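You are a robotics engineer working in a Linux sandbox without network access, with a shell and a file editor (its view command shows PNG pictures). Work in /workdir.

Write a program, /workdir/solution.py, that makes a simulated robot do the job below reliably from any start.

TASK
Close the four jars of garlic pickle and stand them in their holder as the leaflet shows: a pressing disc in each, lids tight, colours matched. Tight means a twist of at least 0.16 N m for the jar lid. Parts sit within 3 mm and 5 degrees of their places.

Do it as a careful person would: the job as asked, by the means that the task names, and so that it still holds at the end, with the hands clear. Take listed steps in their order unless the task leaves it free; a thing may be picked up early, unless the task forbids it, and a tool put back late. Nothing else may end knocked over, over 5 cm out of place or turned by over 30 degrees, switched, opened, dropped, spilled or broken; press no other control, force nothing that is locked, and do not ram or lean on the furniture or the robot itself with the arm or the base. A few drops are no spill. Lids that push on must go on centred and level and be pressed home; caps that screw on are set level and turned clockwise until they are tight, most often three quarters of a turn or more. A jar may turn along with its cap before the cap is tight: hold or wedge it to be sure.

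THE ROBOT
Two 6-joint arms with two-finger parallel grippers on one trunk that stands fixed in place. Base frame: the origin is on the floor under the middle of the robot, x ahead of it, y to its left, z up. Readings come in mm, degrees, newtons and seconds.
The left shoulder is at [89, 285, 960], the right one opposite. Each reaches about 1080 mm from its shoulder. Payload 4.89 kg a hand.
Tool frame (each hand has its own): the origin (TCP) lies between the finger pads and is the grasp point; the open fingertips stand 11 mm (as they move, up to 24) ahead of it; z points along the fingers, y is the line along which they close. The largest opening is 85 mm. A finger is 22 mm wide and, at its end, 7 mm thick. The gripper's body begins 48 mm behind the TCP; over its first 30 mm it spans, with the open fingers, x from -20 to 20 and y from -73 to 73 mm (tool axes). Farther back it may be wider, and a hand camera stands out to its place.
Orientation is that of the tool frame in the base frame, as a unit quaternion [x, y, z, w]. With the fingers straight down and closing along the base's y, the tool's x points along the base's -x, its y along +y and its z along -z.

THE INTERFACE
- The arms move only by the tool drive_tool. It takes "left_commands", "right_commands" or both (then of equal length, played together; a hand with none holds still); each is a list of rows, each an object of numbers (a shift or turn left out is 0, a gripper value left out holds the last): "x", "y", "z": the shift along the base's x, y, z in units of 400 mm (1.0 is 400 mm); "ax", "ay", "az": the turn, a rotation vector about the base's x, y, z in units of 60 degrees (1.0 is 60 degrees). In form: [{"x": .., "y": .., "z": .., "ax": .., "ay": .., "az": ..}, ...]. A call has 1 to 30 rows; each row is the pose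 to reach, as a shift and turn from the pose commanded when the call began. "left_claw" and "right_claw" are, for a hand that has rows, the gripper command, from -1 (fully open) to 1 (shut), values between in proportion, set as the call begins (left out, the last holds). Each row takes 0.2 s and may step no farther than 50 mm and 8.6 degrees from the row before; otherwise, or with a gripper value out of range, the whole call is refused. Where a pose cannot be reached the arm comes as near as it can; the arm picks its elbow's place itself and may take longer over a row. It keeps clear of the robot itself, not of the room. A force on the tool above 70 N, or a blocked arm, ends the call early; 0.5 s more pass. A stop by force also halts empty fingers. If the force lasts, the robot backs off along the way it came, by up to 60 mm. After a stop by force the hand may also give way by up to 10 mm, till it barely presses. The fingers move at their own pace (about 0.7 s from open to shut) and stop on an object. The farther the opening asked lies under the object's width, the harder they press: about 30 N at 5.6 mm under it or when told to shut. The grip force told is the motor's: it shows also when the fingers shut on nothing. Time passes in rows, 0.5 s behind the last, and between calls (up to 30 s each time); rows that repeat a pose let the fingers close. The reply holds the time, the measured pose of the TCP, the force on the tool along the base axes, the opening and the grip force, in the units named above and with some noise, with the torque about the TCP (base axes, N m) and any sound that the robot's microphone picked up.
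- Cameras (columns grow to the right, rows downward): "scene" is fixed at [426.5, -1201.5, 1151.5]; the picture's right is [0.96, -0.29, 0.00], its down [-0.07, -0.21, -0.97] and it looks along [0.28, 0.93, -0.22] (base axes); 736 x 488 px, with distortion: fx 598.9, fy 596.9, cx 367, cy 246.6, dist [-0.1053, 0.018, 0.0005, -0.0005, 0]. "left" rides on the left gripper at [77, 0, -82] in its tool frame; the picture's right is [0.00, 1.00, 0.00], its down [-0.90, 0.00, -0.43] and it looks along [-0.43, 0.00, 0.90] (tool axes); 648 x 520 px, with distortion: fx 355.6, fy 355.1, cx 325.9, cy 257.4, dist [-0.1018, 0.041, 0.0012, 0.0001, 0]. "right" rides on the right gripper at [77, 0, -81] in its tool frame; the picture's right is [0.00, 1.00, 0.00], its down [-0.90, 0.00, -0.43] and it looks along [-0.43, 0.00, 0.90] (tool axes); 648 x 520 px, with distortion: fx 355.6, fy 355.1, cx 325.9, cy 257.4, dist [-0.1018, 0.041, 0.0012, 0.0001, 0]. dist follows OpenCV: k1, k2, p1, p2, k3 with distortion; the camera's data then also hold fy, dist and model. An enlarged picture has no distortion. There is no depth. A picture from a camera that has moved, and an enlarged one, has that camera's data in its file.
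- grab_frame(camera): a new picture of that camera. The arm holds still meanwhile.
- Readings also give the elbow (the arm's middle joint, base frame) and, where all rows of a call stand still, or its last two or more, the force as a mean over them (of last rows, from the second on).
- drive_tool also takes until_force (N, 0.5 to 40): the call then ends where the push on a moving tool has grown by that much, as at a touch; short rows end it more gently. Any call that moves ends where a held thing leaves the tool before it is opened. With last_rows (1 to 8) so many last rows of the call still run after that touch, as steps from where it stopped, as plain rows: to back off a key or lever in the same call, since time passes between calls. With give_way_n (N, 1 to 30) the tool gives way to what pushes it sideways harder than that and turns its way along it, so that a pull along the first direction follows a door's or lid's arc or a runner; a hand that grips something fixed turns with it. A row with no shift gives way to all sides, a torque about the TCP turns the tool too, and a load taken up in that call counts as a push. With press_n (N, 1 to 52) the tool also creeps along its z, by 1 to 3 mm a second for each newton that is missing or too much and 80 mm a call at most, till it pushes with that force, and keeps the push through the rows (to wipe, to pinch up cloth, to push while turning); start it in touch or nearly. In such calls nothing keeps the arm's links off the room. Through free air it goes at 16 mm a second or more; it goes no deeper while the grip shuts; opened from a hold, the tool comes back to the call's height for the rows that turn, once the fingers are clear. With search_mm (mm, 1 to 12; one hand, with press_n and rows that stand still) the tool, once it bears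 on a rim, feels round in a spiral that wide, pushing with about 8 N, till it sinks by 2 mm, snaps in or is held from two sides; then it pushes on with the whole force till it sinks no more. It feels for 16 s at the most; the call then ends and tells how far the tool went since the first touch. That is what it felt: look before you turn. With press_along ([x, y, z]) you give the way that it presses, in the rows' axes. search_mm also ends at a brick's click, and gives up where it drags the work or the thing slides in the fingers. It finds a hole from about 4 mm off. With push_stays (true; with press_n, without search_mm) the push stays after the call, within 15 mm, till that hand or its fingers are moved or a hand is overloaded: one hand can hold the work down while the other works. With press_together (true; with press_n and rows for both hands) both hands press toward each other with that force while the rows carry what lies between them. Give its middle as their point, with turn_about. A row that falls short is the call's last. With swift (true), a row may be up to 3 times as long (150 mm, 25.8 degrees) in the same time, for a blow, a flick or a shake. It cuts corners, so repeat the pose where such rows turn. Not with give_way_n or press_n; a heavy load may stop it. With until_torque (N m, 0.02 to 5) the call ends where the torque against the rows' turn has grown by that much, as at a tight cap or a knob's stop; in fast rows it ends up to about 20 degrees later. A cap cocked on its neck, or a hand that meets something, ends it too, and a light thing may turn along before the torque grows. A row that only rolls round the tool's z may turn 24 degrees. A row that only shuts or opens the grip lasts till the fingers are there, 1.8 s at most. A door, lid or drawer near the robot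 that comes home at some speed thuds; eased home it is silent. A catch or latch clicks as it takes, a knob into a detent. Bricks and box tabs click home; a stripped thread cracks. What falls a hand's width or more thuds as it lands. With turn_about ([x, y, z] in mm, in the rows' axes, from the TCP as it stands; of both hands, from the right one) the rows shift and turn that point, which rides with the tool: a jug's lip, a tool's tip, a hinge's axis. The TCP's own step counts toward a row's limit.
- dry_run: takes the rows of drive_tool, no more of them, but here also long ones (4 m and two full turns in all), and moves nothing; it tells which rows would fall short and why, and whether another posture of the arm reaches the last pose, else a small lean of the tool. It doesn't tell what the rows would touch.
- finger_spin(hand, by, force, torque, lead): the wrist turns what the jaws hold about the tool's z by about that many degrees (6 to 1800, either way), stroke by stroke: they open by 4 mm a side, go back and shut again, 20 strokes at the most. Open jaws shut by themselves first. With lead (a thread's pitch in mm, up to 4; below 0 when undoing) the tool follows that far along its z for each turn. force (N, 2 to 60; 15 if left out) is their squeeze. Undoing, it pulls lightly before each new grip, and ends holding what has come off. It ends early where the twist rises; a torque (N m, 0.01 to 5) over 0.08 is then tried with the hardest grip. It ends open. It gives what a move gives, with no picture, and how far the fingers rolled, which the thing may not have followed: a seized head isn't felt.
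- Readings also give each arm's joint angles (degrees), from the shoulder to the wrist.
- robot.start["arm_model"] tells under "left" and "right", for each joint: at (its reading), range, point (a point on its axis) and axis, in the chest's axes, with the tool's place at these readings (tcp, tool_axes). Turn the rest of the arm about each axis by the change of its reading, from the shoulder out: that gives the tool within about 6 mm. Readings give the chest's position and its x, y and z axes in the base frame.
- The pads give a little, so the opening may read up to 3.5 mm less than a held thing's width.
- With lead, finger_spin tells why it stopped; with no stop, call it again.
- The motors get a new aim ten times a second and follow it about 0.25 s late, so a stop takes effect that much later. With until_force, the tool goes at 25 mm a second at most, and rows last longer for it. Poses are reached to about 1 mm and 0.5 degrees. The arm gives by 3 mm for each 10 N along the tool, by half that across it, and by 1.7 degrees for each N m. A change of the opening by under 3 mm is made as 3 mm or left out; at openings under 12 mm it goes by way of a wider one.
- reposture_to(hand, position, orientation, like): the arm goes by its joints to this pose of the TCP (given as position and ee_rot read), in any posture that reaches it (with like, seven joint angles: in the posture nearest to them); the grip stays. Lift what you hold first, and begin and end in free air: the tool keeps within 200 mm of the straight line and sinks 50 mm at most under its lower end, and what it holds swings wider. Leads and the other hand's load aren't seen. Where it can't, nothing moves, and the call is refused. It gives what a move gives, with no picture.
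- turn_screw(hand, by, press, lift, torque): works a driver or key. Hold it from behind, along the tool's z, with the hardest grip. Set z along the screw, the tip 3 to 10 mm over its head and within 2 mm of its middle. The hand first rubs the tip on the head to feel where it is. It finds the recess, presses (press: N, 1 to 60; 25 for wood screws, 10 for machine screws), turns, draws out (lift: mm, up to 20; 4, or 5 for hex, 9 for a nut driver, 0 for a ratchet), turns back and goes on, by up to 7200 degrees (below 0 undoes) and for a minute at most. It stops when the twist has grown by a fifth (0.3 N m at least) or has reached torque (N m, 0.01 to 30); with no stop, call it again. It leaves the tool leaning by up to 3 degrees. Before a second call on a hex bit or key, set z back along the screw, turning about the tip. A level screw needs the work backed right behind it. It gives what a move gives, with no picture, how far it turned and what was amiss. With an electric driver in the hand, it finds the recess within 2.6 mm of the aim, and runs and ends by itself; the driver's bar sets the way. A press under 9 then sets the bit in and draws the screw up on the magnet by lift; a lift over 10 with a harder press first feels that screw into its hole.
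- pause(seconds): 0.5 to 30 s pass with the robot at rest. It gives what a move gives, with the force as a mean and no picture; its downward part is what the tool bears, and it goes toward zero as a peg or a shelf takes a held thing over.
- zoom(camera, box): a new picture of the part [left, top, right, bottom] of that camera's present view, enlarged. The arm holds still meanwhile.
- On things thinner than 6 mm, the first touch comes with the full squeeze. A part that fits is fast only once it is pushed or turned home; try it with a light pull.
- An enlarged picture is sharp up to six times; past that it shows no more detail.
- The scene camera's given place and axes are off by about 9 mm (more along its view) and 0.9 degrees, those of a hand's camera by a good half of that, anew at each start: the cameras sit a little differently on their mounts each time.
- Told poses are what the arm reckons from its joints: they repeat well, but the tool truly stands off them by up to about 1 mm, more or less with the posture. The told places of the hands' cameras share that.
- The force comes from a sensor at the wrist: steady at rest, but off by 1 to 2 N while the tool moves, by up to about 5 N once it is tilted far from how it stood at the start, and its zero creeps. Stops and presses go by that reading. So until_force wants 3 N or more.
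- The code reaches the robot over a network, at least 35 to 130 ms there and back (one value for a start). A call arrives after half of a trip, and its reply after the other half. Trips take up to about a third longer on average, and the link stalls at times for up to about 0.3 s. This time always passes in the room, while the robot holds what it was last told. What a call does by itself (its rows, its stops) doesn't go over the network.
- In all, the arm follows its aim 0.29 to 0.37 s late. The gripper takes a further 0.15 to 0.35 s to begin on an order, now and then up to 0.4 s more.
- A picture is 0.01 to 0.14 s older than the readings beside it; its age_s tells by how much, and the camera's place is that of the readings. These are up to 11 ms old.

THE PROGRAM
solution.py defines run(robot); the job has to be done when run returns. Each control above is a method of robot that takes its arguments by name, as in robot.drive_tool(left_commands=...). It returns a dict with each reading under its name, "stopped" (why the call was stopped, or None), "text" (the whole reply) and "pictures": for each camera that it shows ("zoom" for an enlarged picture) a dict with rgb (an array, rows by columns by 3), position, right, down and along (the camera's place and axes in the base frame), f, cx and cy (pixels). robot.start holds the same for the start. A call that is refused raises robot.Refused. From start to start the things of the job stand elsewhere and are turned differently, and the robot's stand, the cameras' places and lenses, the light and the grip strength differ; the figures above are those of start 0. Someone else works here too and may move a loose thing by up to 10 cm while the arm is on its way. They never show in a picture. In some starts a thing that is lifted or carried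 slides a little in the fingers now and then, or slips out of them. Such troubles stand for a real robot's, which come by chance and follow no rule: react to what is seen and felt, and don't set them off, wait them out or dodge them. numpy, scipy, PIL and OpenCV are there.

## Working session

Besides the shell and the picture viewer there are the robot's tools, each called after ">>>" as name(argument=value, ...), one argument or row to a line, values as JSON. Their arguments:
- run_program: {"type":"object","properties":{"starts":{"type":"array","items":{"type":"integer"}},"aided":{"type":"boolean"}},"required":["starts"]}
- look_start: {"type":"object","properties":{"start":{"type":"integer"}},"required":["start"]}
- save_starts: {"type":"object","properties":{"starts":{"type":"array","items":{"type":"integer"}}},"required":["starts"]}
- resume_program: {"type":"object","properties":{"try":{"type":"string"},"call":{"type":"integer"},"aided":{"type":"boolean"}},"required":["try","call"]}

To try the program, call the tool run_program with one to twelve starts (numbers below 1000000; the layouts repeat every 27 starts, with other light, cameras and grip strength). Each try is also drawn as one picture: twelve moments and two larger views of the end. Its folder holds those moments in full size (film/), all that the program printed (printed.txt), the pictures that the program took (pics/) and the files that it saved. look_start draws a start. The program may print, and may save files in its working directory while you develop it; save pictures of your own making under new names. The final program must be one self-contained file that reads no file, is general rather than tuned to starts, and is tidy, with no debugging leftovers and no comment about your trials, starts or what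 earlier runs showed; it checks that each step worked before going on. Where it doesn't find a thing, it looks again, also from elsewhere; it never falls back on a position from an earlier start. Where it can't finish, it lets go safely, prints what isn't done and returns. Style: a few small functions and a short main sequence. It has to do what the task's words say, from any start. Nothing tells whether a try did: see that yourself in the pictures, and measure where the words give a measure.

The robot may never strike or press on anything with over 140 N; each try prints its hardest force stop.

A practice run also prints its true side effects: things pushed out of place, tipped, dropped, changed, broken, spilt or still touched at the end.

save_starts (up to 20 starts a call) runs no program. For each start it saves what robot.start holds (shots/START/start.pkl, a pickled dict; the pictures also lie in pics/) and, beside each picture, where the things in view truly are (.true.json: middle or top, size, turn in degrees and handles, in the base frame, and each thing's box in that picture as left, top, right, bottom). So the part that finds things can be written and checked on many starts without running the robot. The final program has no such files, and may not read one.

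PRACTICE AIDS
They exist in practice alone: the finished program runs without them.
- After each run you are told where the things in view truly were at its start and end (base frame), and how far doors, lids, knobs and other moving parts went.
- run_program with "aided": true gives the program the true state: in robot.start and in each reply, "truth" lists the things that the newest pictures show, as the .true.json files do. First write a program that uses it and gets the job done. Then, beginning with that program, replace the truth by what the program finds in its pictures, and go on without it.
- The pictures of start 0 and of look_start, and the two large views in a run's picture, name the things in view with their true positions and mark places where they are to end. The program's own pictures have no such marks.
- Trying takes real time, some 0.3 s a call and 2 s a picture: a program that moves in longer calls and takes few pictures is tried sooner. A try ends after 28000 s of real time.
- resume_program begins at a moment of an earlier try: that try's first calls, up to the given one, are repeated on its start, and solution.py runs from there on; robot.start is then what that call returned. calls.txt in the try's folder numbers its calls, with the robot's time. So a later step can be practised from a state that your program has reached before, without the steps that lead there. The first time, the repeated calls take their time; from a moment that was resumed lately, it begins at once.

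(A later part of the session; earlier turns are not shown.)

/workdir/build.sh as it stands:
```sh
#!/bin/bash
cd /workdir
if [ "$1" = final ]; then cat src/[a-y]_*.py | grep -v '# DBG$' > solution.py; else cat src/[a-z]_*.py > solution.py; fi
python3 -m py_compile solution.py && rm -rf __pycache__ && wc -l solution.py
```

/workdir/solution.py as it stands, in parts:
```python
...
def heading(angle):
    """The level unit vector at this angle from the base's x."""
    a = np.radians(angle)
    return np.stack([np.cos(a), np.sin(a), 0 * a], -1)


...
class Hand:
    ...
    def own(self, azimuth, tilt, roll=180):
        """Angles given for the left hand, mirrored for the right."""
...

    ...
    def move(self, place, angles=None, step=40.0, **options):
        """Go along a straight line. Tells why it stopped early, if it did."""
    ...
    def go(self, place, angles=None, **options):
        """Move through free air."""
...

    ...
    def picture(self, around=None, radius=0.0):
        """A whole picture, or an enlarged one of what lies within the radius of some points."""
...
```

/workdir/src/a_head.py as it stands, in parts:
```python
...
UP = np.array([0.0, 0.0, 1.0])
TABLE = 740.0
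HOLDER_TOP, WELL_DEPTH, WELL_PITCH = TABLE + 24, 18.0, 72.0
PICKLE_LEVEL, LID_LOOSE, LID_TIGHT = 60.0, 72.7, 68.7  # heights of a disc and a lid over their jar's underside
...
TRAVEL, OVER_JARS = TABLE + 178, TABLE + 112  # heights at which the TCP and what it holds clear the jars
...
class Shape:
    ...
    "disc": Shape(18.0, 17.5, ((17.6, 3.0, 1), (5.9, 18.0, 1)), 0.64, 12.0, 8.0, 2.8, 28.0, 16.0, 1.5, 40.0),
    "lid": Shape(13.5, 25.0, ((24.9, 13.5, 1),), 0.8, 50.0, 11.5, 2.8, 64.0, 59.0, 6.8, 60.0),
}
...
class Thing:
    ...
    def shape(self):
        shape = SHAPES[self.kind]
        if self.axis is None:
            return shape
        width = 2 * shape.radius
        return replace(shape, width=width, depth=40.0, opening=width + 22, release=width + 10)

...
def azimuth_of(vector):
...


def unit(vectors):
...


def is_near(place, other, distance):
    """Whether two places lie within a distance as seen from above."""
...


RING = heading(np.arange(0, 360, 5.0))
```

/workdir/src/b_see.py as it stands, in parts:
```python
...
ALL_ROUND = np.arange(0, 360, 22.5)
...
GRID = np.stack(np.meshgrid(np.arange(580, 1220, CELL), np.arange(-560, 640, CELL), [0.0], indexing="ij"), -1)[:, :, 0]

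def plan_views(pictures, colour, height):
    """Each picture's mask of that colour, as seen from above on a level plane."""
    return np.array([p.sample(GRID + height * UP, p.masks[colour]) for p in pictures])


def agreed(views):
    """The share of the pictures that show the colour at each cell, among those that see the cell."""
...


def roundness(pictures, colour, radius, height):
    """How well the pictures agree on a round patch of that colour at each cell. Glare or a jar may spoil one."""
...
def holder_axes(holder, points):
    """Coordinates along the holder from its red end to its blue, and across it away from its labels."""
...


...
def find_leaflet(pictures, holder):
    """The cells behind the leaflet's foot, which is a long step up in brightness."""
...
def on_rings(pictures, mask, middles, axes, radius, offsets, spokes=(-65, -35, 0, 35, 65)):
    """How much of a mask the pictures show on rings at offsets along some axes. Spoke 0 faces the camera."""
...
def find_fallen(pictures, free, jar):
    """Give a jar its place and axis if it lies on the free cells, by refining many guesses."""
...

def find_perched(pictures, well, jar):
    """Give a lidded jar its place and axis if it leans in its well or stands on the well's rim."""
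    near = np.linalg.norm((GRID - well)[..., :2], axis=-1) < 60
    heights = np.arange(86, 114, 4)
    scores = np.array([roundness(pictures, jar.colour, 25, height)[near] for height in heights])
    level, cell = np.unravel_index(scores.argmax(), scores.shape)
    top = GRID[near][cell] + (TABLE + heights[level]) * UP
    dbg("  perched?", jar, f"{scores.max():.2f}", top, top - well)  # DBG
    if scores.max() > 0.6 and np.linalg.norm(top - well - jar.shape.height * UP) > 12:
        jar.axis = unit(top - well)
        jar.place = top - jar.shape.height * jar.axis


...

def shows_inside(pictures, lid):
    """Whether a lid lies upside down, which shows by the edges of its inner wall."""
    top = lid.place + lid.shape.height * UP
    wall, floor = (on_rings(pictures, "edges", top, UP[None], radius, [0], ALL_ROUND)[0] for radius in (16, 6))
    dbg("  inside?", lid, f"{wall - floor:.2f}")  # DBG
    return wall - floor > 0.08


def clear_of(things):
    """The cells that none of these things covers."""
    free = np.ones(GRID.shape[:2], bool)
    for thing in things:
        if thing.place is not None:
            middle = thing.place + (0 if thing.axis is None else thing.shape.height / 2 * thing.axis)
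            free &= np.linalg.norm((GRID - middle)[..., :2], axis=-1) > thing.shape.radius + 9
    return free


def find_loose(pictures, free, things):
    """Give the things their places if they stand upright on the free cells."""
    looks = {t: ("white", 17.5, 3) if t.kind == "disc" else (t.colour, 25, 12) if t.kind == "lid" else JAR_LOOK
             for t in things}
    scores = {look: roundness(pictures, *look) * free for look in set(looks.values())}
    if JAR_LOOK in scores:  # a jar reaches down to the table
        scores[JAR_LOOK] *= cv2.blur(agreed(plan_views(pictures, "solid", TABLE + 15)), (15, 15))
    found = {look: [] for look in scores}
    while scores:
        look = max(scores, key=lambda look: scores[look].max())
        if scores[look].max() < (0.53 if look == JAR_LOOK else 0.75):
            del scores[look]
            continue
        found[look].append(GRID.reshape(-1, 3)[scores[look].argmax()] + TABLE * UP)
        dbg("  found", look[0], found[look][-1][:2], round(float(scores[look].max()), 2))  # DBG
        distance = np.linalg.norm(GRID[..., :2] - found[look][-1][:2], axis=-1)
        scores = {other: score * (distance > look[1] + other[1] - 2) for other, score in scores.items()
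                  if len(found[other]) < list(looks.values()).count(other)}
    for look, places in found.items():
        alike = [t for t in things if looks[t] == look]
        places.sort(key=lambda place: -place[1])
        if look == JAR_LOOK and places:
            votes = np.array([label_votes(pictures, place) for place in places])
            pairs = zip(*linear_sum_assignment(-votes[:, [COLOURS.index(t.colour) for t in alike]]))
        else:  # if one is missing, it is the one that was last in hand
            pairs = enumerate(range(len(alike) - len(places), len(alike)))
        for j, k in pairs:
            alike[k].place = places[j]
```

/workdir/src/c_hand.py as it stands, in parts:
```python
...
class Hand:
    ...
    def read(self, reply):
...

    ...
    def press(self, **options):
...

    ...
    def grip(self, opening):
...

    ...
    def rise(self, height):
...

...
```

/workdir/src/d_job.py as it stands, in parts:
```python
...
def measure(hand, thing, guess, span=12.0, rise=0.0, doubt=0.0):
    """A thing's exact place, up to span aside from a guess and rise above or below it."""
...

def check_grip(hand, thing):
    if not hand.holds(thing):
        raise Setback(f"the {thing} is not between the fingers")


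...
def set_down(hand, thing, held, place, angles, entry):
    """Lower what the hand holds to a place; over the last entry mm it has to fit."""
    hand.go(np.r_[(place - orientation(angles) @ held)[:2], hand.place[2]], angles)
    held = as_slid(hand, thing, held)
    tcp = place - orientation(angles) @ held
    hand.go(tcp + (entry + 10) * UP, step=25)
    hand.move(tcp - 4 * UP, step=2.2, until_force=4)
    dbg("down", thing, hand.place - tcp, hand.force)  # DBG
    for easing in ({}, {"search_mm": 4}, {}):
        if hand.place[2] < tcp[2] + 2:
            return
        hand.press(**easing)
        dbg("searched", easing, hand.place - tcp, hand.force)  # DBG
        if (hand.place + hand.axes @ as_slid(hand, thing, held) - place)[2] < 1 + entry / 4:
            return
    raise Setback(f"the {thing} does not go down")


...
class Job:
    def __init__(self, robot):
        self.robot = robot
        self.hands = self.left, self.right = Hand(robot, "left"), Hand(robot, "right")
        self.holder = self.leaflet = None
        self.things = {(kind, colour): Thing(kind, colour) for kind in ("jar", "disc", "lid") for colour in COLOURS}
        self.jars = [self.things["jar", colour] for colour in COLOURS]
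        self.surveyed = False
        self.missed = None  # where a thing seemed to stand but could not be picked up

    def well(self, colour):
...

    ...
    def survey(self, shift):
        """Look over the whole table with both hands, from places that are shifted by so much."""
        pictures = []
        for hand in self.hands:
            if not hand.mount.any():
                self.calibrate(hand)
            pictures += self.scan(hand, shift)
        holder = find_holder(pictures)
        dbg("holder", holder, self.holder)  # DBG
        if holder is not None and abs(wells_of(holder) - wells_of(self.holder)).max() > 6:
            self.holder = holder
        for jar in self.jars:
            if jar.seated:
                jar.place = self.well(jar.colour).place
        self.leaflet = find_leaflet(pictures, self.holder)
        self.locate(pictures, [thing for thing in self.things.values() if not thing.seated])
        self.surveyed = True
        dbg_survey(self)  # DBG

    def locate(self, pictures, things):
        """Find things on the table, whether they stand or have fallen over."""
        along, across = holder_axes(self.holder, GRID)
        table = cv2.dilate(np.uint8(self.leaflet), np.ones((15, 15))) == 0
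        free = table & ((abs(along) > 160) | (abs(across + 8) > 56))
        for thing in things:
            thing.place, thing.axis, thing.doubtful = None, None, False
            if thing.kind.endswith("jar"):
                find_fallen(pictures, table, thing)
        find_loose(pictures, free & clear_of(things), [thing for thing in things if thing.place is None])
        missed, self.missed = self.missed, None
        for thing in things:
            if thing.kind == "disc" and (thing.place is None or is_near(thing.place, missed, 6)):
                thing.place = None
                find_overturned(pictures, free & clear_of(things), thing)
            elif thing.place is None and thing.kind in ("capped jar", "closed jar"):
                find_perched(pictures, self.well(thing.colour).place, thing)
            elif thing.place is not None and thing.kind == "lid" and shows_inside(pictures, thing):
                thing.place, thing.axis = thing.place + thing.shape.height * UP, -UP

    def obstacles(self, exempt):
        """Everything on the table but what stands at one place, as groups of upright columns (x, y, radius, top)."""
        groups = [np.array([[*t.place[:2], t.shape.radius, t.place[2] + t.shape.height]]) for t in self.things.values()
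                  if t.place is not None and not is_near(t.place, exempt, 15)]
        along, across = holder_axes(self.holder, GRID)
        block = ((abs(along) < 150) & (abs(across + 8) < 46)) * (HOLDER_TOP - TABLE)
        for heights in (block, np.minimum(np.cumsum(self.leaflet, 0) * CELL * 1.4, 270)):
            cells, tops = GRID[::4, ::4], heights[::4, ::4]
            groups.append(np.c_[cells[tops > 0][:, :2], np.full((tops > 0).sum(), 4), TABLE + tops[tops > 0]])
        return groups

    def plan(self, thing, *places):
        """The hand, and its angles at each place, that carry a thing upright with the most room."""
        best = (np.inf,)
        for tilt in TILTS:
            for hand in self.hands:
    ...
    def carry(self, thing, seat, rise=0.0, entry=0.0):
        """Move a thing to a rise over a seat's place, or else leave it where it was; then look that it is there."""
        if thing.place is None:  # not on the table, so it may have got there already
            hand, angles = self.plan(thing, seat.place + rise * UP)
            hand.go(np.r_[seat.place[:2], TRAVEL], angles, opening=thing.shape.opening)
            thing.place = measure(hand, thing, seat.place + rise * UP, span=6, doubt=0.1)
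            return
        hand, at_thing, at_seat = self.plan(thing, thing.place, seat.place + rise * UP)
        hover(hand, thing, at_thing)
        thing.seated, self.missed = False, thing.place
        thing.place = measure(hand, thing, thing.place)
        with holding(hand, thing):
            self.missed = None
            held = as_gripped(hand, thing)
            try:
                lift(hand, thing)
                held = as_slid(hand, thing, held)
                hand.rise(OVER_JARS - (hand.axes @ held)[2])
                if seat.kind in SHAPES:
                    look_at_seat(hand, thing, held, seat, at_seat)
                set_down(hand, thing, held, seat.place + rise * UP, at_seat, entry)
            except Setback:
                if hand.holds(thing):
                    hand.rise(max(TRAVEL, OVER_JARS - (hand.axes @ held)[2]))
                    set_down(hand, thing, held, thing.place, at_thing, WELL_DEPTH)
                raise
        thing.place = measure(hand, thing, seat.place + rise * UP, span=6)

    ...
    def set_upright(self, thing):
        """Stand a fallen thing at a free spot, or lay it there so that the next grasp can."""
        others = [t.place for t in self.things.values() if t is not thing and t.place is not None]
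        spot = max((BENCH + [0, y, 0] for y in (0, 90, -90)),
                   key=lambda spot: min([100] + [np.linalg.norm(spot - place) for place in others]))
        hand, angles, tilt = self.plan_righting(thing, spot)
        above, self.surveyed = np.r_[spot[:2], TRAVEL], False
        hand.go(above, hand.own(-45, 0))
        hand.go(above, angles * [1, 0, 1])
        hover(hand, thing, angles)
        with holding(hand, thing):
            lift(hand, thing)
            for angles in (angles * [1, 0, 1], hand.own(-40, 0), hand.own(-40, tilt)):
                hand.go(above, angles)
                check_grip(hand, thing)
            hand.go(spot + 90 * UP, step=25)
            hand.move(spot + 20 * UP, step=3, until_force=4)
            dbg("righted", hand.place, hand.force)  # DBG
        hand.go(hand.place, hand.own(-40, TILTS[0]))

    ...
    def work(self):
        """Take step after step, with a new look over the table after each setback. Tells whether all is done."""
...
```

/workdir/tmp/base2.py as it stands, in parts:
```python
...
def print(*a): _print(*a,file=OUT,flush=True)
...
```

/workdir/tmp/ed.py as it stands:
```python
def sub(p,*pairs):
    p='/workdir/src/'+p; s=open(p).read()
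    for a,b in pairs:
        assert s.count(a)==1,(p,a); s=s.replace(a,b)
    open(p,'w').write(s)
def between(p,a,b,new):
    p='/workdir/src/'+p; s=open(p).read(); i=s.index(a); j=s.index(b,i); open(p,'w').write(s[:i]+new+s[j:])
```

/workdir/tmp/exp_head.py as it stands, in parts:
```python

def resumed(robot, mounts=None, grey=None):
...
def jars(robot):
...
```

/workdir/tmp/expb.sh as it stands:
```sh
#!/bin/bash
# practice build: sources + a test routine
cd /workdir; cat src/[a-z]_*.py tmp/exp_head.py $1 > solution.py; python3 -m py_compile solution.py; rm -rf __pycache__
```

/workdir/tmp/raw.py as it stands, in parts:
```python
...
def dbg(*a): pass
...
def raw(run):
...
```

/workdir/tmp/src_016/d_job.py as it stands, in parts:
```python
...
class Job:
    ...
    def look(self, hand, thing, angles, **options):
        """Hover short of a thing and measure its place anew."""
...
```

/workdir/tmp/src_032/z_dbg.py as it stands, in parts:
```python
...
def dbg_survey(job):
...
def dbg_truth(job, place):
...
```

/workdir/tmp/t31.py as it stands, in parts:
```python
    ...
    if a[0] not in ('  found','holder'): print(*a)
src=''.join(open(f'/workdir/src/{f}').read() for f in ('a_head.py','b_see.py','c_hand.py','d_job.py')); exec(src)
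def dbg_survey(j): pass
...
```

```bash
cd /workdir; cp -r src tmp/src_035; python3 - <<'E'
exec(open('tmp/ed.py').read())
sub('a_head.py',
('''    "lid": Shape(13.5''','''    "rim": Shape(3.0, 1.5, (), 0.0, waist=0.0),  # of a disc that lies overturned in its jar
    "lid": Shape(13.5'''),
("opening=width + 22, release","opening=max(width + 22, 36), release"))
between('b_see.py','def find_perched(','def shows_inside(','''def find_lid_top(pictures, free, colour, lowest):
    """The middle of a lid's top at any height from the lowest on, over the free cells; None if there is none."""
    heights = np.arange(lowest, 114, 4)
    scores = np.array([roundness(pictures, colour, 25, height)[free] for height in heights])
    level, cell = np.unravel_index(scores.argmax(), scores.shape)
    dbg("  top?", colour, f"{scores.max():.2f}", GRID[free][cell] + (TABLE + heights[level]) * UP)  # DBG
    return GRID[free][cell] + (TABLE + heights[level]) * UP if scores.max() > 0.6 else None


def find_perched(pictures, well, jar):
    """Give a lidded jar its place and axis if it leans in its well or stands on the well's rim."""
    top = find_lid_top(pictures, cells_near(well, 60), jar.colour, 86)
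    if top is not None and np.linalg.norm(top - well - jar.shape.height * UP) > 12:
        jar.axis = unit(top - well)
        jar.place = top - jar.shape.height * jar.axis


def find_aloft(pictures, free, lid):
    """Give a lid its place and axis if it has dropped onto something, from where it has to be taken down."""
    top = find_lid_top(pictures, free, lid.colour, 14)
    if top is not None:
        lid.place, lid.axis = top - lid.shape.height * UP, UP


def find_overturned(pictures, free, disc, height=0.0):
    """Give a disc its place and axis if it lies on its rim and its knob, at a height over the free cells."""
    white = cv2.dilate(agreed(plan_views(pictures, "white", TABLE + height + 20)), np.ones((15, 15)))
    cells = GRID[free][np.argsort(-(roundness(pictures, "edges", 21, height + 12) * white)[free])[:300]]
    plates = (cells + (TABLE + height + 14.5) * UP).repeat(36, 0)
    axes = np.tile(unit(RING[::2] - 0.84 * UP), (len(cells), 1))
    rings = ((1, "edges", 17.5, 0), (-1, "edges", 26, 0), (1, "light", 16, 0), (-1, "light", 21, 0),  # the rim
             (0.3, "edges", 6, 15), (-0.3, "edges", 6, -18), (-1, "white", 35, 0))  # the knob; nothing white around
    scores = sum(weight * on_rings(pictures, mask, plates, axes, radius, [offset], ALL_ROUND)
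                 for weight, mask, radius, offset in rings)
    best = np.argsort(-scores)[:10]
    dbg("  overturned?", f"{scores.max():.2f}", plates[best].mean(0), (100 * axes[best].mean(0)).round())  # DBG
    if scores.max() > 0.38:
        disc.axis = unit(axes[best].mean(0))
        disc.place = plates[best].mean(0) - disc.shape.waist * disc.axis


def shows_disc(pictures, jar):
    """Whether there is something white in the mouth of a seated jar."""
    return jar.seated and on_rings(pictures, "white", jar.place + 70 * UP, UP[None], 10, [0], ALL_ROUND)[0] > 0.4


''')
sub('b_see.py',
('''def plan_views(''','''def cells_near(place, distance):
    return np.linalg.norm((GRID - place)[..., :2], axis=-1) < distance


def plan_views('''),
('''            free &= np.linalg.norm((GRID - middle)[..., :2], axis=-1) > thing.shape.radius + 9''','''            free &= ~cells_near(middle, thing.shape.radius + 9)'''),
('''        distance = np.linalg.norm(GRID[..., :2] - found[look][-1][:2], axis=-1)
        scores = {other: score * (distance > look[1] + other[1] - 2) for other, score in scores.items()
                  if len(found[other]) < list(looks.values()).count(other)}''','''        scores = {other: score * ~cells_near(found[look][-1], look[1] + other[1] - 2) for other, score in scores.items()
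                  if len(found[other]) < list(looks.values()).count(other)}'''))
between('d_job.py','''        self.leaflet = find_leaflet(''','    def obstacles(','''        self.leaflet = find_leaflet(pictures, self.holder)
        things = [thing for thing in self.things.values() if not thing.seated]
        for thing in things:
            thing.place, thing.axis, thing.doubtful = None, None, False
        dropped_in = self.locate_in_jars(pictures)
        self.locate(pictures, [thing for thing in things if thing not in dropped_in])
        self.surveyed, self.missed = True, None
        dbg_survey(self)  # DBG

    def locate_in_jars(self, pictures):
        """The discs that have dropped into their jars. One that a close look has missed there lies overturned."""
        found = []
        for jar in self.jars:
            if jar.kind == "jar" and shows_disc(pictures, jar):
                found.append(self.things["disc", jar.colour])
                if is_near(jar.place, self.missed, 6):
                    find_overturned(pictures, cells_near(jar.place, 9), found[-1], jar.place[2] + PICKLE_LEVEL - TABLE)
        return found

    def locate(self, pictures, things):
        """Find things on the table, whether they stand or have fallen over."""
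        along, across = holder_axes(self.holder, GRID)
        table = cv2.dilate(np.uint8(self.leaflet), np.ones((15, 15))) == 0
        free = table & ((abs(along) > 160) | (abs(across + 8) > 56))
        for thing in things:
            if thing.kind.endswith("jar"):
                find_fallen(pictures, table, thing)
        find_loose(pictures, free & clear_of(things), [thing for thing in things if thing.place is None])
        for thing in things:
            if thing.kind == "disc" and (thing.place is None or is_near(thing.place, self.missed, 6)):
                thing.place = None
                find_overturned(pictures, free & clear_of(things), thing)
            elif thing.kind in ("capped jar", "closed jar") and thing.place is None:
                find_perched(pictures, self.well(thing.colour).place, thing)
            elif thing.kind == "lid" and thing.place is None:
                find_aloft(pictures, table, thing)
            elif thing.kind == "lid" and shows_inside(pictures, thing):
                thing.place, thing.axis = thing.place + thing.shape.height * UP, -UP

''')
sub('d_job.py',
('''            thing.place = measure(hand, thing, seat.place + rise * UP, span=6, doubt=0.1)
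            return''','''            self.missed = seat.place
            thing.place, self.missed = measure(hand, thing, seat.place + rise * UP, span=6, doubt=0.1), None
            return'''),
('''                   key=lambda spot: min([100] + [np.linalg.norm(spot - place) for place in others]))
''','''                   key=lambda spot: min([100] + [np.linalg.norm(spot - place) for place in others]))
        if thing.kind == "disc" and thing.place[2] > HOLDER_TOP:  # in its jar, where only its rim stands out
            jar = self.things["jar", thing.colour]
            over_mouth = jar.place + (jar.shape.height + 5.5) * UP
            thing = Thing("rim", thing.colour, over_mouth, axis=unit(np.cross(thing.axis, UP)), doubtful=True)
'''),
('''            return
        hand.press(**easing)''','''            return
        check_grip(hand, thing)
        hand.press(**easing)'''),
("self.missed = None  # where a thing seemed to stand but could not be picked up","self.missed = None  # where a thing seemed to stand, but a close look or a grasp did not find it"))
E
cat > tmp/mkres.py <<'E'
# prints the harness line for resuming a final-build run
exec(open('/workdir/tmp/raw.py').read())
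cal,holder,survey,idx,F=raw(sys.argv[1])
print(f"    job = resumed(robot, {[cal[h][0].round(3).tolist() for h in cal]}); job.holder = np.array({holder.round(2).tolist()})")
print(f"    job.left.grey, job.right.grey = np.array({[cal[h][1].tolist() for h in cal]})")
E
( echo; echo 'def _run(robot):'; python3 tmp/mkres.py 035_start204; cat <<'E'
    for j in job.jars: j.seated = True
    job.left.grip(30); job.left.rise(TRAVEL)
    real = job.to_do
    job.to_do = lambda: real() if ("disc", "yellow") in job.things else []
    job.work()
    dbg_truth(job, None)
E
) > tmp/e_204.py; cat tmp/e_204.py; tmp/expb.sh tmp/e_204.py
```

```text
def _run(robot):
    job = resumed(robot, [[-5.589, 4.27, -3.946, -0.075, 0.309, -1.049], [-4.674, 2.185, 5.044, 0.469, 0.304, -1.009]]); job.holder = np.array([881.48, 63.1, -74.85])
    job.left.grey, job.right.grey = np.array([[127.0, 126.0, 129.0], [133.0, 128.0, 132.0]])
    for j in job.jars: j.seated = True
    job.left.grip(30); job.left.rise(TRAVEL)
    real = job.to_do
    job.to_do = lambda: real() if ("disc", "yellow") in job.things else []
    job.work()
    dbg_truth(job, None)
```

>>> resume_program(
  try="035_start204",
  call=223,
  aided=true,
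)

```text
start 204: the program ran to its end; ended at 1701 s after 897 calls; force stops 0; side effects: none; picture: runs/038_start204/film.png
truly, at the start (base frame, mm): wooden jar holder middle [874.0, 60.0, 752.0], turned -75.0 degrees; pickle jar middle [789.0, -148.0, 779.0], turned -125.0 degrees; pressing disc middle [858.0, -368.0, 749.0], turned -72.0 degrees; pickle jar middle [837.0, 351.0, 779.0], turned -97.0 degrees; pressing disc middle [915.0, 336.0, 749.0], turned -83.0 degrees; pickle jar middle [742.0, 133.0, 779.0], turned -85.0 degrees; pressing disc middle [965.0, -329.0, 749.0], turned -106.0 degrees; pickle jar middle [756.0, -254.0, 779.0], turned -80.0 degrees; pressing disc middle [972.0, 347.0, 749.0], turned -87.0 degrees; jar lid middle [906.0, 276.0, 747.0], turned -91.0 degrees; jar lid middle [893.0, -228.0, 747.0], turned -95.0 degrees; jar lid middle [901.0, -144.0, 747.0], turned -89.0 degrees; jar lid middle [1006.0, 275.0, 747.0], turned -70.0 degrees
truly, at the end (base frame, mm): wooden jar holder middle [874.0, 60.0, 752.0], turned -75.0 degrees; pickle jar middle [853.0, 166.0, 785.0], turned -127.0 degrees; pressing disc middle [858.0, -368.0, 749.0], turned -72.0 degrees; pickle jar middle [873.0, 97.0, 785.0], turned -105.0 degrees; pressing disc middle [697.0, 188.0, 749.0], turned 180.0 degrees; pickle jar middle [890.0, 27.0, 785.0], turned -93.0 degrees; pressing disc middle [965.0, -329.0, 749.0], turned -106.0 degrees; pickle jar middle [910.0, -42.0, 785.0], turned -64.0 degrees; pressing disc middle [854.0, 166.0, 816.0], turned 33.0 degrees; jar lid middle [906.0, 276.0, 747.0], turned -91.0 degrees; jar lid middle [893.0, -228.0, 747.0], turned -95.0 degrees; jar lid middle [901.0, -144.0, 747.0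], turned -89.0 degrees
Setback: the red disc is not where it should be.
Setback: the left hand did not get there: stopped in row 4 (left hand): the held thing left the tool; the commanded pose is now the measured one.
Setback: the red disc is not where it should be.
Setback: the red disc is not where it should be.
Setback: the red disc is not where it should be.
Setback: the left hand did not get there: stopped in row 3 (left hand): the held thing left the tool; the commanded pose is now the measured one.
Setback: the red disc is not where it should be.
Setback: the red disc is not where it should be.
Setback: the red disc is not where it should be.
Setback: the red disc is not where it should be.
Setback: the red disc is not where it should be.
Setback: the red disc is not where it should be.
Setback: the red disc is not where it should be.
Setback: the left hand did not get there: stopped in row 3 (left hand): the held thing left the tool; the commanded pose is now the measured one.
Setback: the red disc is not where it should be.
```

```bash
cd /workdir; ./build.sh final >/dev/null; grep -v "found \|inside\|holder \[" runs/038_start204/out.txt | sed -E "s/\('(holder|leaflet|lid)'[^)]*\),? ?//g; s/\('jar'[^)]*, 0\),? ?//g; s/  +/ /g" | cut -c1-200 | head -70
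```

```text
357 survey#11 [('disc', 'yellow', 696, 188), ('disc', 'green', 966, -328), ('disc', 'blue', 860, -368), ]
357 == add_disc red
357 plan -1.2 left [-46. 25. 180.]
366 look#12 c30 red disc [854.6 172.3 806. ] moved [1.4 4.9 0. ] s 0.64 err [ 0.6 3.3 13. ] tilt 130 yaw 41
366 SETBACK the red disc is not where it should be
366 truth [('disc', 858, -368, 749, -72, 0), ('disc', 697, 188, 749, 180, 0), ('disc', 965, -329, 749, -106, 0), ('disc', 854, 169, 816, 41, 130), ]
394 overturned? 1.11 [851.4 164.6 820.5] [ 32. 68. -64.]
394 survey#24 [('disc', 'red', 850, 163), ('disc', 'yellow', 696, 188), ('disc', 'green', 966, -328), ('disc', 'blue', 860, -368), ]
394 == set_upright red
394 righting red rim 213.1 left [-210. 0. 180.] 0
421 ! left call 66 stopped in row 4 (left hand): the held thing left the tool; the commanded pose is now the measured one 
428 SETBACK the left hand did not get there: stopped in row 4 (left hand): the held thing left the tool; the commanded pose is now the measured one
428 truth [('disc', 858, -368, 749, -72, 0), ('disc', 697, 188, 749, 180, 0), ('disc', 965, -329, 749, -106, 0), ('disc', 854, 168, 816, 41, 129), ]
460 survey#36 [('disc', 'yellow', 696, 188), ('disc', 'green', 966, -328), ('disc', 'blue', 858, -368), ]
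460 == add_disc red
460 plan -1.2 left [-46. 25. 180.]
469 look#37 c100 red disc [849.4 171.8 806. ] moved [-3.9 4.5 0. ] s 0.58 err [-4.6 3.8 12. ] tilt 129 yaw 41
469 SETBACK the red disc is not where it should be
469 truth [('disc', 858, -368, 749, -72, 0), ('disc', 697, 188, 749, 180, 0), ('disc', 965, -329, 749, -106, 0), ('disc', 854, 168, 816, 41, 129), ]
496 overturned? 1.13 [850.6 163.8 820.5] [ 41. 63. -64.]
496 survey#49 [('disc', 'red', 849, 162), ('disc', 'yellow', 696, 188), ('disc', 'green', 966, -328), ('disc', 'blue', 858, -368), ]
496 == set_upright red
496 righting red rim 207.8 left [-210. 0. 180.] 0
543 righted [670.7 30.2 762.6] [ 0.8 -0.3 0. ]
576 survey#61 [('disc', 'yellow', 696, 188), ('disc', 'green', 966, -328), ('disc', 'blue', 858, -368), ]
576 == add_disc red
576 plan -1.2 left [-46. 25. 180.]
585 look#62 c176 red disc [852. 159.8 806. ] moved [-1.3 -7.6 0. ] s 0.57 err [ -4. -11.2 12. ] tilt 129 yaw 43
585 SETBACK the red disc is not where it should be
585 truth [('disc', 858, -368, 749, -72, 0), ('disc', 697, 188, 749, 180, 0), ('disc', 965, -329, 749, -106, 0), ('disc', 856, 171, 816, 43, 129), ]
612 overturned? 1.07 [852.4 167.2 820.5] [ 38. 65. -64.]
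612 survey#74 [('disc', 'red', 851, 166), ('disc', 'yellow', 696, 188), ('disc', 'green', 966, -328), ('disc', 'blue', 860, -368), ]
612 == set_upright red
612 righting red rim 200.0 left [-210. 0. 180.] 0
659 righted [670.2 30.1 762.5] [0.7 0.7 0.4]
692 survey#86 [('disc', 'yellow', 696, 188), ('disc', 'green', 966, -328), ('disc', 'blue', 860, -368), ]
692 == add_disc red
692 plan -1.2 left [-46. 25. 180.]
701 look#87 c252 red disc [850.3 171.6 806. ] moved [-3. 4.2 0. ] s 0.60 err [-4.7 1.6 12. ] tilt 129 yaw 42
701 SETBACK the red disc is not where it should be
701 truth [('disc', 858, -368, 749, -72, 0), ('disc', 697, 188, 749, 180, 0), ('disc', 965, -329, 749, -106, 0), ('disc', 855, 170, 816, 42, 129), ]
728 overturned? 1.02 [850.8 165.6 820.5] [ 43. 62. -64.]
728 survey#99 [('disc', 'red', 850, 164), ('disc', 'yellow', 696, 188), ('disc', 'green', 966, -328), ('disc', 'blue', 860, -368), ]
728 == set_upright red
728 righting red rim 213.1 left [-220. 0. 180.] 0
755 ! left call 288 stopped in row 3 (left hand): the held thing left the tool; the commanded pose is now the measured one 
762 SETBACK the left hand did not get there: stopped in row 3 (left hand): the held thing left the tool; the commanded pose is now the measured one
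762 truth [('disc', 858, -368, 749, -72, 0), ('disc', 697, 188, 749, 180, 0), ('disc', 965, -329, 749, -106, 0), ('disc', 855, 167, 816, 33, 129), ]
794 survey#111 [('disc', 'yellow', 696, 188), ('disc', 'green', 966, -328), ('disc', 'blue', 860, -368), ]
794 == add_disc red
794 plan -1.2 left [-46. 25. 180.]
803 look#112 c322 red disc [857.4 169.9 806. ] moved [4.2 2.6 0. ] s 0.61 err [ 2.4 2.9 12. ] tilt 129 yaw 33
803 SETBACK the red disc is not where it should be
803 truth [('disc', 858, -368, 749, -72, 0), ('disc', 697, 188, 749, 180, 0), ('disc', 965, -329, 749, -106, 0), ('disc', 855, 167, 816, 33, 129), ]
830 overturned? 1.12 [850. 163.4 820.5] [ 49. 57. -64.]
830 survey#124 [('disc', 'red', 849, 162), ('disc', 'yellow', 696, 188), ('disc', 'green', 966, -328), ('disc', 'blue', 858, -368), ]
830 == set_upright red
830 righting red rim 202.7 left [-220. 0. 180.] 0
877 righted [670.4 29.6 762.6] [ 0.2 -0.5 0.8]
910 survey#136 [('disc', 'yellow', 696, 188), ('disc', 'green', 966, -328), ('disc', 'blue', 858, -368), ]
910 == add_disc red
910 plan -1.2 left [-46. 25. 180.]
920 look#137 c398 red disc [852.5 171.5 806. ] moved [-0.8 4.1 0. ] s 0.56 err [-4.5 2.5 12. ] tilt 130 yaw 31
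920 SETBACK the red disc is not where it should be
920 truth [('disc', 858, -368, 749, -72, 0), ('disc', 697, 188, 749, 180, 0), ('disc', 965, -329, 749, -106, 0), ('disc', 857, 169, 816, 31, 130), ]
948 overturned? 0.96 [853. 165.6 820.5] [ 48. 58. -64.]
948 survey#149 [('disc', 'red', 852, 164), ('disc', 'yellow', 696, 188), ('disc', 'green', 966, -328), ('disc', 'blue', 860, -368), ]
948 == set_upright red
948 righting red rim 200.0 left [-220. 0. 180.] 0
996 righted [670.2 30. 762.6] [ 0.1 -0.3 0.7]
```

```bash
cd /workdir; ( echo; sed -n 2,6p tmp/e_204.py; cat <<'E'
    h = job.left; h.picture()
    def tr(tag):
        T = robot.grab_frame(camera="left")["truth"]
        d = [t for t in T if t["name"].endswith("disc") and is_near(t["centre"], (854, 167), 30)]
        print(tag, h.place.round(1), h.opening, h.force, [(t["centre"], t["tilt"], t["yaw"], t["foot_top_z"]) for t in d])
    ang = h.own(-210, 0); above = np.array([760, 167, TRAVEL])
    h.go(above, h.own(-45, 0)); h.go(above, ang)
    a = heading(60)
    for tipz, off in ((830, 0), (827, 0), (827, -3)):
        c = np.array([854.0, 167.0, 0]) + off * a
        h.go(c + TRAVEL * UP, opening=36); h.go(c + (tipz + 24 + 20) * UP); h.move(c + (tipz + 24) * UP, step=4, until_force=4); tr("down")
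        for o in (20, 12): h.grip(o); tr(f"at {o}")
        h.grip(0); tr("shut"); h.picture(c + 825 * UP, 40)
        print(h.move(h.place + 6 * UP, step=2)); tr("up 6")
        print(h.move(h.place + 8 * UP, step=2)); tr("up 14")
        if h.opening > 1: 
            print(h.move(h.place + 20 * UP, step=4)); tr("up 34"); break
        h.grip(36)
E
) > tmp/e_204b.py; tmp/expb.sh tmp/e_204b.py; cp solution.py tmp/last_exp.py
```

```text
(no output)
```

>>> resume_program(
  try="035_start204",
  call=223,
  aided=true,
)

```text
start 204: the program ran to its end; ended at 369 s after 39 calls; force stops 0; side effects: pickle disc blue is still touched; picture: runs/039_start204/film.png
truly, at the start (base frame, mm): wooden jar holder middle [874.0, 60.0, 752.0], turned -75.0 degrees; pickle jar middle [789.0, -148.0, 779.0], turned -125.0 degrees; pressing disc middle [858.0, -368.0, 749.0], turned -72.0 degrees; pickle jar middle [837.0, 351.0, 779.0], turned -97.0 degrees; pressing disc middle [915.0, 336.0, 749.0], turned -83.0 degrees; pickle jar middle [742.0, 133.0, 779.0], turned -85.0 degrees; pressing disc middle [965.0, -329.0, 749.0], turned -106.0 degrees; pickle jar middle [756.0, -254.0, 779.0], turned -80.0 degrees; pressing disc middle [972.0, 347.0, 749.0], turned -87.0 degrees; jar lid middle [906.0, 276.0, 747.0], turned -91.0 degrees; jar lid middle [893.0, -228.0, 747.0], turned -95.0 degrees; jar lid middle [901.0, -144.0, 747.0], turned -89.0 degrees; jar lid middle [1006.0, 275.0, 747.0], turned -70.0 degrees
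truly, at the end (base frame, mm): wooden jar holder middle [874.0, 60.0, 752.0], turned -75.0 degrees; pickle jar middle [854.0, 166.0, 785.0], turned -125.0 degrees; pressing disc middle [858.0, -368.0, 749.0], turned -72.0 degrees; pickle jar middle [873.0, 97.0, 785.0], turned -105.0 degrees; pickle jar middle [891.0, 27.0, 785.0], turned -93.0 degrees; pressing disc middle [965.0, -329.0, 749.0], turned -106.0 degrees; pickle jar middle [910.0, -42.0, 785.0], turned -64.0 degrees; pressing disc middle [857.0, 172.0, 850.0], turned 7.0 degrees; jar lid middle [906.0, 276.0, 747.0], turned -91.0 degrees; jar lid middle [893.0, -228.0, 747.0], turned -95.0 degrees; jar lid middle [901.0, -144.0, 747.0], turned -89.0 degrees; jar lid middle [1006.0, 275.0, 747.0], turned -70.0 degrees; leaflet middle [1130.0, -10.0, 873.0], turned -89.0 degrees
down [854.5 166.6 854.4] 36.0 [0.5 0.5 0.1] [([854.0, 169.0, 816.0], 130, 41.0, [793.0, 839.0])]
at 20 [854.4 166.6 854.4] 20.0 [0.6 0.2 0.4] [([854.0, 169.0, 816.0], 130, 41.0, [793.0, 839.0])]
at 12 [854.5 166.7 854.7] 12.0 [0.4 0.9 1.1] [([855.0, 168.0, 816.0], 130, 41.0, [793.0, 838.0])]
shut [855.3 167.6 856.8] 0.0 [1.3 1.9 5.5] [([853.0, 165.0, 816.0], 128, 38.0, [794.0, 839.0])]
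stopped in row 5 (left hand): the held thing left the tool; the commanded pose is now the measured one
up 6 [854.2 166.6 859.6] 0.0 [ 0.6  0.4 -0.5] [([855.0, 170.0, 816.0], 130, 46.0, [795.0, 836.0])]
None
up 14 [854.1 166.6 867.3] 0.0 [0.4 0.2 0.3] [([855.0, 170.0, 816.0], 130, 46.0, [795.0, 836.0])]
down [854.5 167.3 850.8] 36.0 [ 0.6 -0.3  0.6] [([855.0, 170.0, 816.0], 130, 46.0, [795.0, 836.0])]
at 20 [854.4 167.3 850.8] 20.0 [ 0.6 -0.4  0.3] [([855.0, 170.0, 816.0], 130, 46.0, [795.0, 836.0])]
at 12 [854.4 167.3 850.8] 12.0 [ 0.7 -0.6  0.6] [([854.0, 168.0, 816.0], 129, 42.0, [794.0, 837.0])]
shut [854.7 167.4 855.4] 4.0 [0.1 2.  7.9] [([856.0, 169.0, 820.0], 111, 29.0, [797.0, 843.0])]
None
up 6 [854.  167.4 857.1] 3.2 [0.1 0.7 0.7] [([857.0, 172.0, 822.0], 100, 9.0, [800.0, 844.0])]
None
up 14 [854.1 167.2 865.4] 3.2 [ 0.5  0.2 -0.3] [([857.0, 172.0, 830.0], 100, 8.0, [808.0, 853.0])]
None
up 34 [854.1 167.2 885.1] 3.2 [ 0.5  0.2 -0.3] [([857.0, 172.0, 850.0], 100, 7.0, [828.0, 872.0])]
```

```bash
cd /workdir; ( echo; sed -n 2,6p tmp/e_204.py; cat <<'E'
    h = job.left; h.picture()
    def tr():
        T = robot.grab_frame(camera="left")["truth"]
        d = [t for t in T if t["name"].endswith("disc") and is_near(t["centre"], (854, 167), 30)]
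        return f"z {h.place[2]:.1f} o {h.opening} F {h.force.round()} " + str([(t["centre"], t["tilt"]) for t in d])
    above = np.array([760, 167, TRAVEL])
    h.go(above, h.own(-45, 0)); h.go(above, h.own(-210, 0))
    for tipz, off, az in ((827, -4, 60), (827, -4, 45), (827, -6, 65), (828.5, -6, 50), (828.5, -4, 70), (826, -4, 55), (827, -8, 70), (828.5, -8, 55), (827, -2, 70), (829.5, -6, 60)):
        c = np.array([854.0, 167.0, 0]) + off * heading(az)
        h.go(c + 885 * UP, h.own(az - 270, 0), opening=44); h.move(c + (tipz + 24) * UP, step=4, until_force=4); print(tipz, off, az, "\n  down", tr())
        h.grip(0); print("  shut", tr())
        st = h.move(h.place + 24 * UP, step=8); print("  up  ", tr(), "LOST" if st else "")
        if h.opening > 1:
            h.move(c + 848 * UP, step=2, until_force=3); h.grip(13); h.grip(30); h.move(h.place + 20 * UP, step=4)
E
) > tmp/e_204b.py; tmp/expb.sh tmp/e_204b.py
```

```text
(no output)
```

>>> resume_program(
  try="035_start204",
  call=223,
  aided=true,
)

```text
start 204: the program ran to its end; ended at 482 s after 108 calls; force stops 0; side effects: none; picture: runs/040_start204/film.png
truly, at the start (base frame, mm): wooden jar holder middle [874.0, 60.0, 752.0], turned -75.0 degrees; pickle jar middle [789.0, -148.0, 779.0], turned -125.0 degrees; pressing disc middle [858.0, -368.0, 749.0], turned -72.0 degrees; pickle jar middle [837.0, 351.0, 779.0], turned -97.0 degrees; pressing disc middle [915.0, 336.0, 749.0], turned -83.0 degrees; pickle jar middle [742.0, 133.0, 779.0], turned -85.0 degrees; pressing disc middle [965.0, -329.0, 749.0], turned -106.0 degrees; pickle jar middle [756.0, -254.0, 779.0], turned -80.0 degrees; pressing disc middle [972.0, 347.0, 749.0], turned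 -87.0 degrees; jar lid middle [906.0, 276.0, 747.0], turned -91.0 degrees; jar lid middle [893.0, -228.0, 747.0], turned -95.0 degrees; jar lid middle [901.0, -144.0, 747.0], turned -89.0 degrees; jar lid middle [1006.0, 275.0, 747.0], turned -70.0 degrees
truly, at the end (base frame, mm): wooden jar holder middle [874.0, 60.0, 752.0], turned -75.0 degrees; pickle jar middle [855.0, 167.0, 785.0], turned -126.0 degrees; pressing disc middle [858.0, -368.0, 749.0], turned -72.0 degrees; pickle jar middle [873.0, 97.0, 785.0], turned -105.0 degrees; pickle jar middle [890.0, 27.0, 785.0], turned -93.0 degrees; pressing disc middle [965.0, -329.0, 749.0], turned -106.0 degrees; pickle jar middle [910.0, -42.0, 785.0], turned -64.0 degrees; pressing disc middle [859.0, 173.0, 816.0], turned -9.0 degrees; jar lid middle [906.0, 276.0, 747.0], turned -91.0 degrees; jar lid middle [893.0, -228.0, 747.0], turned -95.0 degrees; jar lid middle [901.0, -144.0, 747.0], turned -89.0 degrees; jar lid middle [1006.0, 275.0, 747.0], turned -70.0 degrees; leaflet middle [1130.0, -10.0, 873.0], turned -89.0 degrees
827 -4 60 
  down z 851.2 o 44.0 F [0. 0. 0.] [([854.0, 169.0, 816.0], 130)]
  shut z 854.7 o 3.2 F [-0.  1.  7.] [([856.0, 170.0, 824.0], 86)]
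  up   z 875.1 o 3.2 F [ 0.  1. -0.] [([856.0, 170.0, 844.0], 87)] 
827 -4 45 
  down z 850.7 o 44.0 F [1. 0. 1.] [([857.0, 175.0, 821.0], 104)]
  shut z 851.9 o 3.2 F [1. 0. 3.] [([856.0, 170.0, 823.0], 90)]
  up   z 875.2 o 3.2 F [ 0.  0. -0.] [([856.0, 170.0, 847.0], 90)] 
827 -6 65 
  down z 850.9 o 44.0 F [0. 0. 0.] [([859.0, 173.0, 816.0], 130)]
  shut z 852.3 o 3.2 F [0. 0. 3.] [([855.0, 169.0, 824.0], 88)]
  up   z 874.7 o 0.0 F [ 1.  1. -0.] [([855.0, 168.0, 816.0], 130)] LOST
828.5 -6 50 
  down z 852.2 o 43.6 F [1. 0. 1.] [([855.0, 168.0, 816.0], 130)]
  shut z 852.7 o 3.2 F [0. 1. 2.] [([857.0, 168.0, 824.0], 88)]
  up   z 876.7 o 3.2 F [ 0.  0. -0.] [([856.0, 168.0, 847.0], 89)] 
828.5 -4 70 
  down z 853.1 o 44.0 F [0. 0. 1.] [([860.0, 172.0, 816.0], 129)]
  shut z 857.1 o 3.2 F [1. 1. 8.] [([854.0, 168.0, 822.0], 104)]
  up   z 876.4 o 3.2 F [ 0.  0. -0.] [([853.0, 168.0, 841.0], 99)] 
826 -4 55 
  down z 850.1 o 44.0 F [1. 0. 0.] [([854.0, 172.0, 816.0], 129)]
  shut z 853.6 o 3.2 F [-0.  0.  7.] [([857.0, 171.0, 824.0], 87)]
  up   z 874.1 o 3.2 F [1. 0. 0.] [([856.0, 171.0, 844.0], 88)] 
827 -8 70 
  down z 850.3 o 44.0 F [1. 0. 0.] [([856.0, 170.0, 816.0], 129)]
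  shut z 852.0 o 2.8 F [1. 1. 3.] [([854.0, 167.0, 823.0], 90)]
  up   z 874.6 o 3.2 F [ 0.  0. -1.] [([854.0, 167.0, 846.0], 90)] 
828.5 -8 55 
  down z 853.1 o 44.0 F [0. 0. 0.] [([856.0, 173.0, 816.0], 130)]
  shut z 853.9 o 3.2 F [1. 1. 3.] [([854.0, 168.0, 824.0], 87)]
  up   z 877.0 o 3.2 F [ 0.  1. -0.] [([853.0, 167.0, 847.0], 88)] 
827 -2 70 
  down z 851.6 o 44.0 F [1. 0. 0.] [([858.0, 172.0, 816.0], 130)]
  shut z 853.8 o 4.8 F [0. 1. 5.] [([853.0, 165.0, 818.0], 119)]
  up   z 875.7 o 3.2 F [ 0.  1. -0.] [([855.0, 170.0, 840.0], 100)] 
829.5 -6 60 
  down z 854.2 o 44.0 F [0. 1. 0.] [([858.0, 174.0, 816.0], 129)]
  shut z 854.3 o 0.0 F [0. 0. 0.] [([859.0, 173.0, 816.0], 129)]
  up   z 877.8 o 0.0 F [ 1. -0.  0.] [([859.0, 173.0, 816.0], 129)]
```

```bash
cd /workdir; python3 - <<'E'
exec(open('tmp/ed.py').read())
sub('a_head.py',("max(width + 22, 36)","max(width + 22, 44)"))
sub('d_job.py',('''            jar = self.things["jar", thing.colour]
            over_mouth = jar.place + (jar.shape.height + 5.5) * UP
            thing = Thing("rim", thing.colour, over_mouth, axis=unit(np.cross(thing.axis, UP)), doubtful=True)
''','''            jar, azimuth = self.things["jar", thing.colour], azimuth_of(thing.axis)
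            pinch = jar.place + (jar.shape.height + 3) * UP - 6 * heading(azimuth)
            thing = Thing("rim", thing.colour, pinch, axis=heading(azimuth + 90), doubtful=True)
'''))
E
sed -i 's/    job.work()/    job.left.grip(30); job.work()/' tmp/e_204.py; tmp/expb.sh tmp/e_204.py
cat > tmp/show.sh <<'E'
#!/bin/bash
grep -v "found \|inside\|holder \[\|  fine\|stroke\| plan \| held#" /workdir/runs/$1/out.txt | sed -E "s/\('(holder|leaflet)'[^)]*\),? ?//g; s/\('(jar|lid|disc)', [0-9]+, -?[0-9]+, (785|747|749|815|822), -?[0-9]+, 0\),? ?//g; s/  +/ /g; s/; the commanded pose.*//; s/survey#([0-9]+) .*/survey#\1/" | cut -c1-190
E
chmod +x tmp/show.sh
```

```text
(no output)
```

>>> resume_program(
  try="035_start204",
  call=223,
  aided=true,
)

```text
start 204: the program ran to its end; ended at 727 s after 272 calls; force stops 0; side effects: none; picture: runs/041_start204/film.png
truly, at the start (base frame, mm): wooden jar holder middle [874.0, 60.0, 752.0], turned -75.0 degrees; pickle jar middle [789.0, -148.0, 779.0], turned -125.0 degrees; pressing disc middle [858.0, -368.0, 749.0], turned -72.0 degrees; pickle jar middle [837.0, 351.0, 779.0], turned -97.0 degrees; pressing disc middle [915.0, 336.0, 749.0], turned -83.0 degrees; pickle jar middle [742.0, 133.0, 779.0], turned -85.0 degrees; pressing disc middle [965.0, -329.0, 749.0], turned -106.0 degrees; pickle jar middle [756.0, -254.0, 779.0], turned -80.0 degrees; pressing disc middle [972.0, 347.0, 749.0], turned -87.0 degrees; jar lid middle [906.0, 276.0, 747.0], turned -91.0 degrees; jar lid middle [893.0, -228.0, 747.0], turned -95.0 degrees; jar lid middle [901.0, -144.0, 747.0], turned -89.0 degrees; jar lid middle [1006.0, 275.0, 747.0], turned -70.0 degrees
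truly, at the end (base frame, mm): wooden jar holder middle [874.0, 60.0, 752.0], turned -75.0 degrees; pickle jar middle [854.0, 167.0, 785.0], turned -123.0 degrees; pressing disc middle [858.0, -368.0, 749.0], turned -72.0 degrees; pickle jar middle [873.0, 97.0, 785.0], turned -104.0 degrees; pressing disc middle [873.0, 97.0, 815.0], turned 3.0 degrees; pickle jar middle [891.0, 27.0, 785.0], turned -93.0 degrees; pressing disc middle [965.0, -329.0, 749.0], turned -106.0 degrees; pickle jar middle [910.0, -42.0, 785.0], turned -64.0 degrees; pressing disc middle [854.0, 167.0, 815.0], turned 42.0 degrees; jar lid middle [906.0, 276.0, 747.0], turned -91.0 degrees; jar lid middle [893.0, -228.0, 747.0], turned -95.0 degrees; jar lid middle [901.0, -144.0, 747.0], turned -89.0 degrees; jar lid middle [1006.0, 275.0, 747.0], turned -70.0 degrees; leaflet middle [1130.0, -10.0, 873.0], turned -89.0 degrees
Setback: the red disc is not where it should be.
Setback: the left hand did not get there: stopped in row 6 (left hand): the held thing left the tool; the commanded pose is now the measured one.
Setback: the left hand did not get there: stopped in row 3 (left hand): the held thing left the tool; the commanded pose is now the measured one.
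```

```bash
cd /workdir; tmp/show.sh $(ls runs | tail -1) | head -60; ./build.sh final
```

```text
358 survey#11
358 == add_disc red
367 look#12 c31 red disc [854.8 172.4 806. ] moved [1.6 5. 0. ] s 0.61 err [ 0.8 3.4 13. ] tilt 130 yaw 41
367 SETBACK the red disc is not where it should be
367 truth [('disc', 854, 169, 816, 41, 130), ]
395 overturned? 1.09 [851.4 164.6 820.5] [ 32. 68. -64.]
395 survey#24
395 == set_upright red
395 righting red rim 213.1 left [-210. 0. 180.] 0
440 righted [669.5 30.2 794.3] [0.6 0.5 1.2]
472 overturned? 0.45 [667.4 27. 754.5] [-46. -59. -64.]
472 survey#36
472 == set_upright red
472 righting red disc 52.2 left [-130. -35. 180.] 55.46147123905746
504 ! left call 114 stopped in row 6 (left hand): the held thing left the tool
508 SETBACK the left hand did not get there: stopped in row 6 (left hand): the held thing left the tool
508 truth []
536 survey#48
536 == add_disc red
547 look#49 c146 red disc [694.9 188.9 740. ] moved [-1.1 0.9 0. ] s 0.93 err [-2.1 0.9 0. ] tilt 0 yaw 180
558 look#52 c155 red jar [852.8 168.3 746. ] moved [-0.5 0.9 0. ] s 0.86 err [-1.2 1.3 0. ] tilt 0 yaw -123
559 ! left call 156 stopped in row 3 (left hand): the held thing left the tool
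562 SETBACK the left hand did not get there: stopped in row 3 (left hand): the held thing left the tool
562 truth [('disc', 770, 85, 750, 112, 130), ]
588 overturned? 0.72 [765. 87.2 754.5] [ 70. -28. -64.]
588 survey#64
588 == set_upright red
588 righting red disc 126.8 left [-50. -20. 180.] 73.81463649931885
630 righted [669.7 -60.6 766.2] [1.6 1.2 2. ]
664 survey#76
664 == add_disc red
675 look#77 c233 red disc [697.2 53.7 740. ] moved [-2.8 1.7 0. ] s 0.94 err [-1.8 0.7 0. ] tilt 0 yaw 42
685 look#80 c242 red jar [852.6 168.3 746. ] moved [-0.6 1. 0. ] s 0.85 err [-1.4 1.3 0. ] tilt 0 yaw -123
692 down red disc [ 0.5 -0.3 0.2] [0.4 0.4 1.2]
696 look#82 c250 red disc [852.7 167.1 806. ] moved [ 0.1 -1.2 0. ] s 0.97 err [-1.3 0.1 0. ] tilt 0 yaw 42
696 == add_disc yellow
705 look#83 c254 yellow disc [674.1 -65.6 740. ] moved [0.1 0.4 0. ] s 0.91 err [0.1 0.4 0. ] tilt 0 yaw 2
715 look#86 c263 yellow jar [873.3 97.6 746. ] moved [ 1.3 -0.3 0. ] s 0.85 err [0.3 0.6 0. ] tilt 0 yaw -105
722 down yellow disc [0. 0.3 0. ] [ 1.1 -0.2 -0.6]
727 look#88 c271 yellow disc [873.3 97.4 806. ] moved [ 0. -0.2 0. ] s 0.95 err [0.3 0.4 0. ] tilt 0 yaw 3
727 truth []
727 end; calls 272 real 425
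1015 solution.py
```

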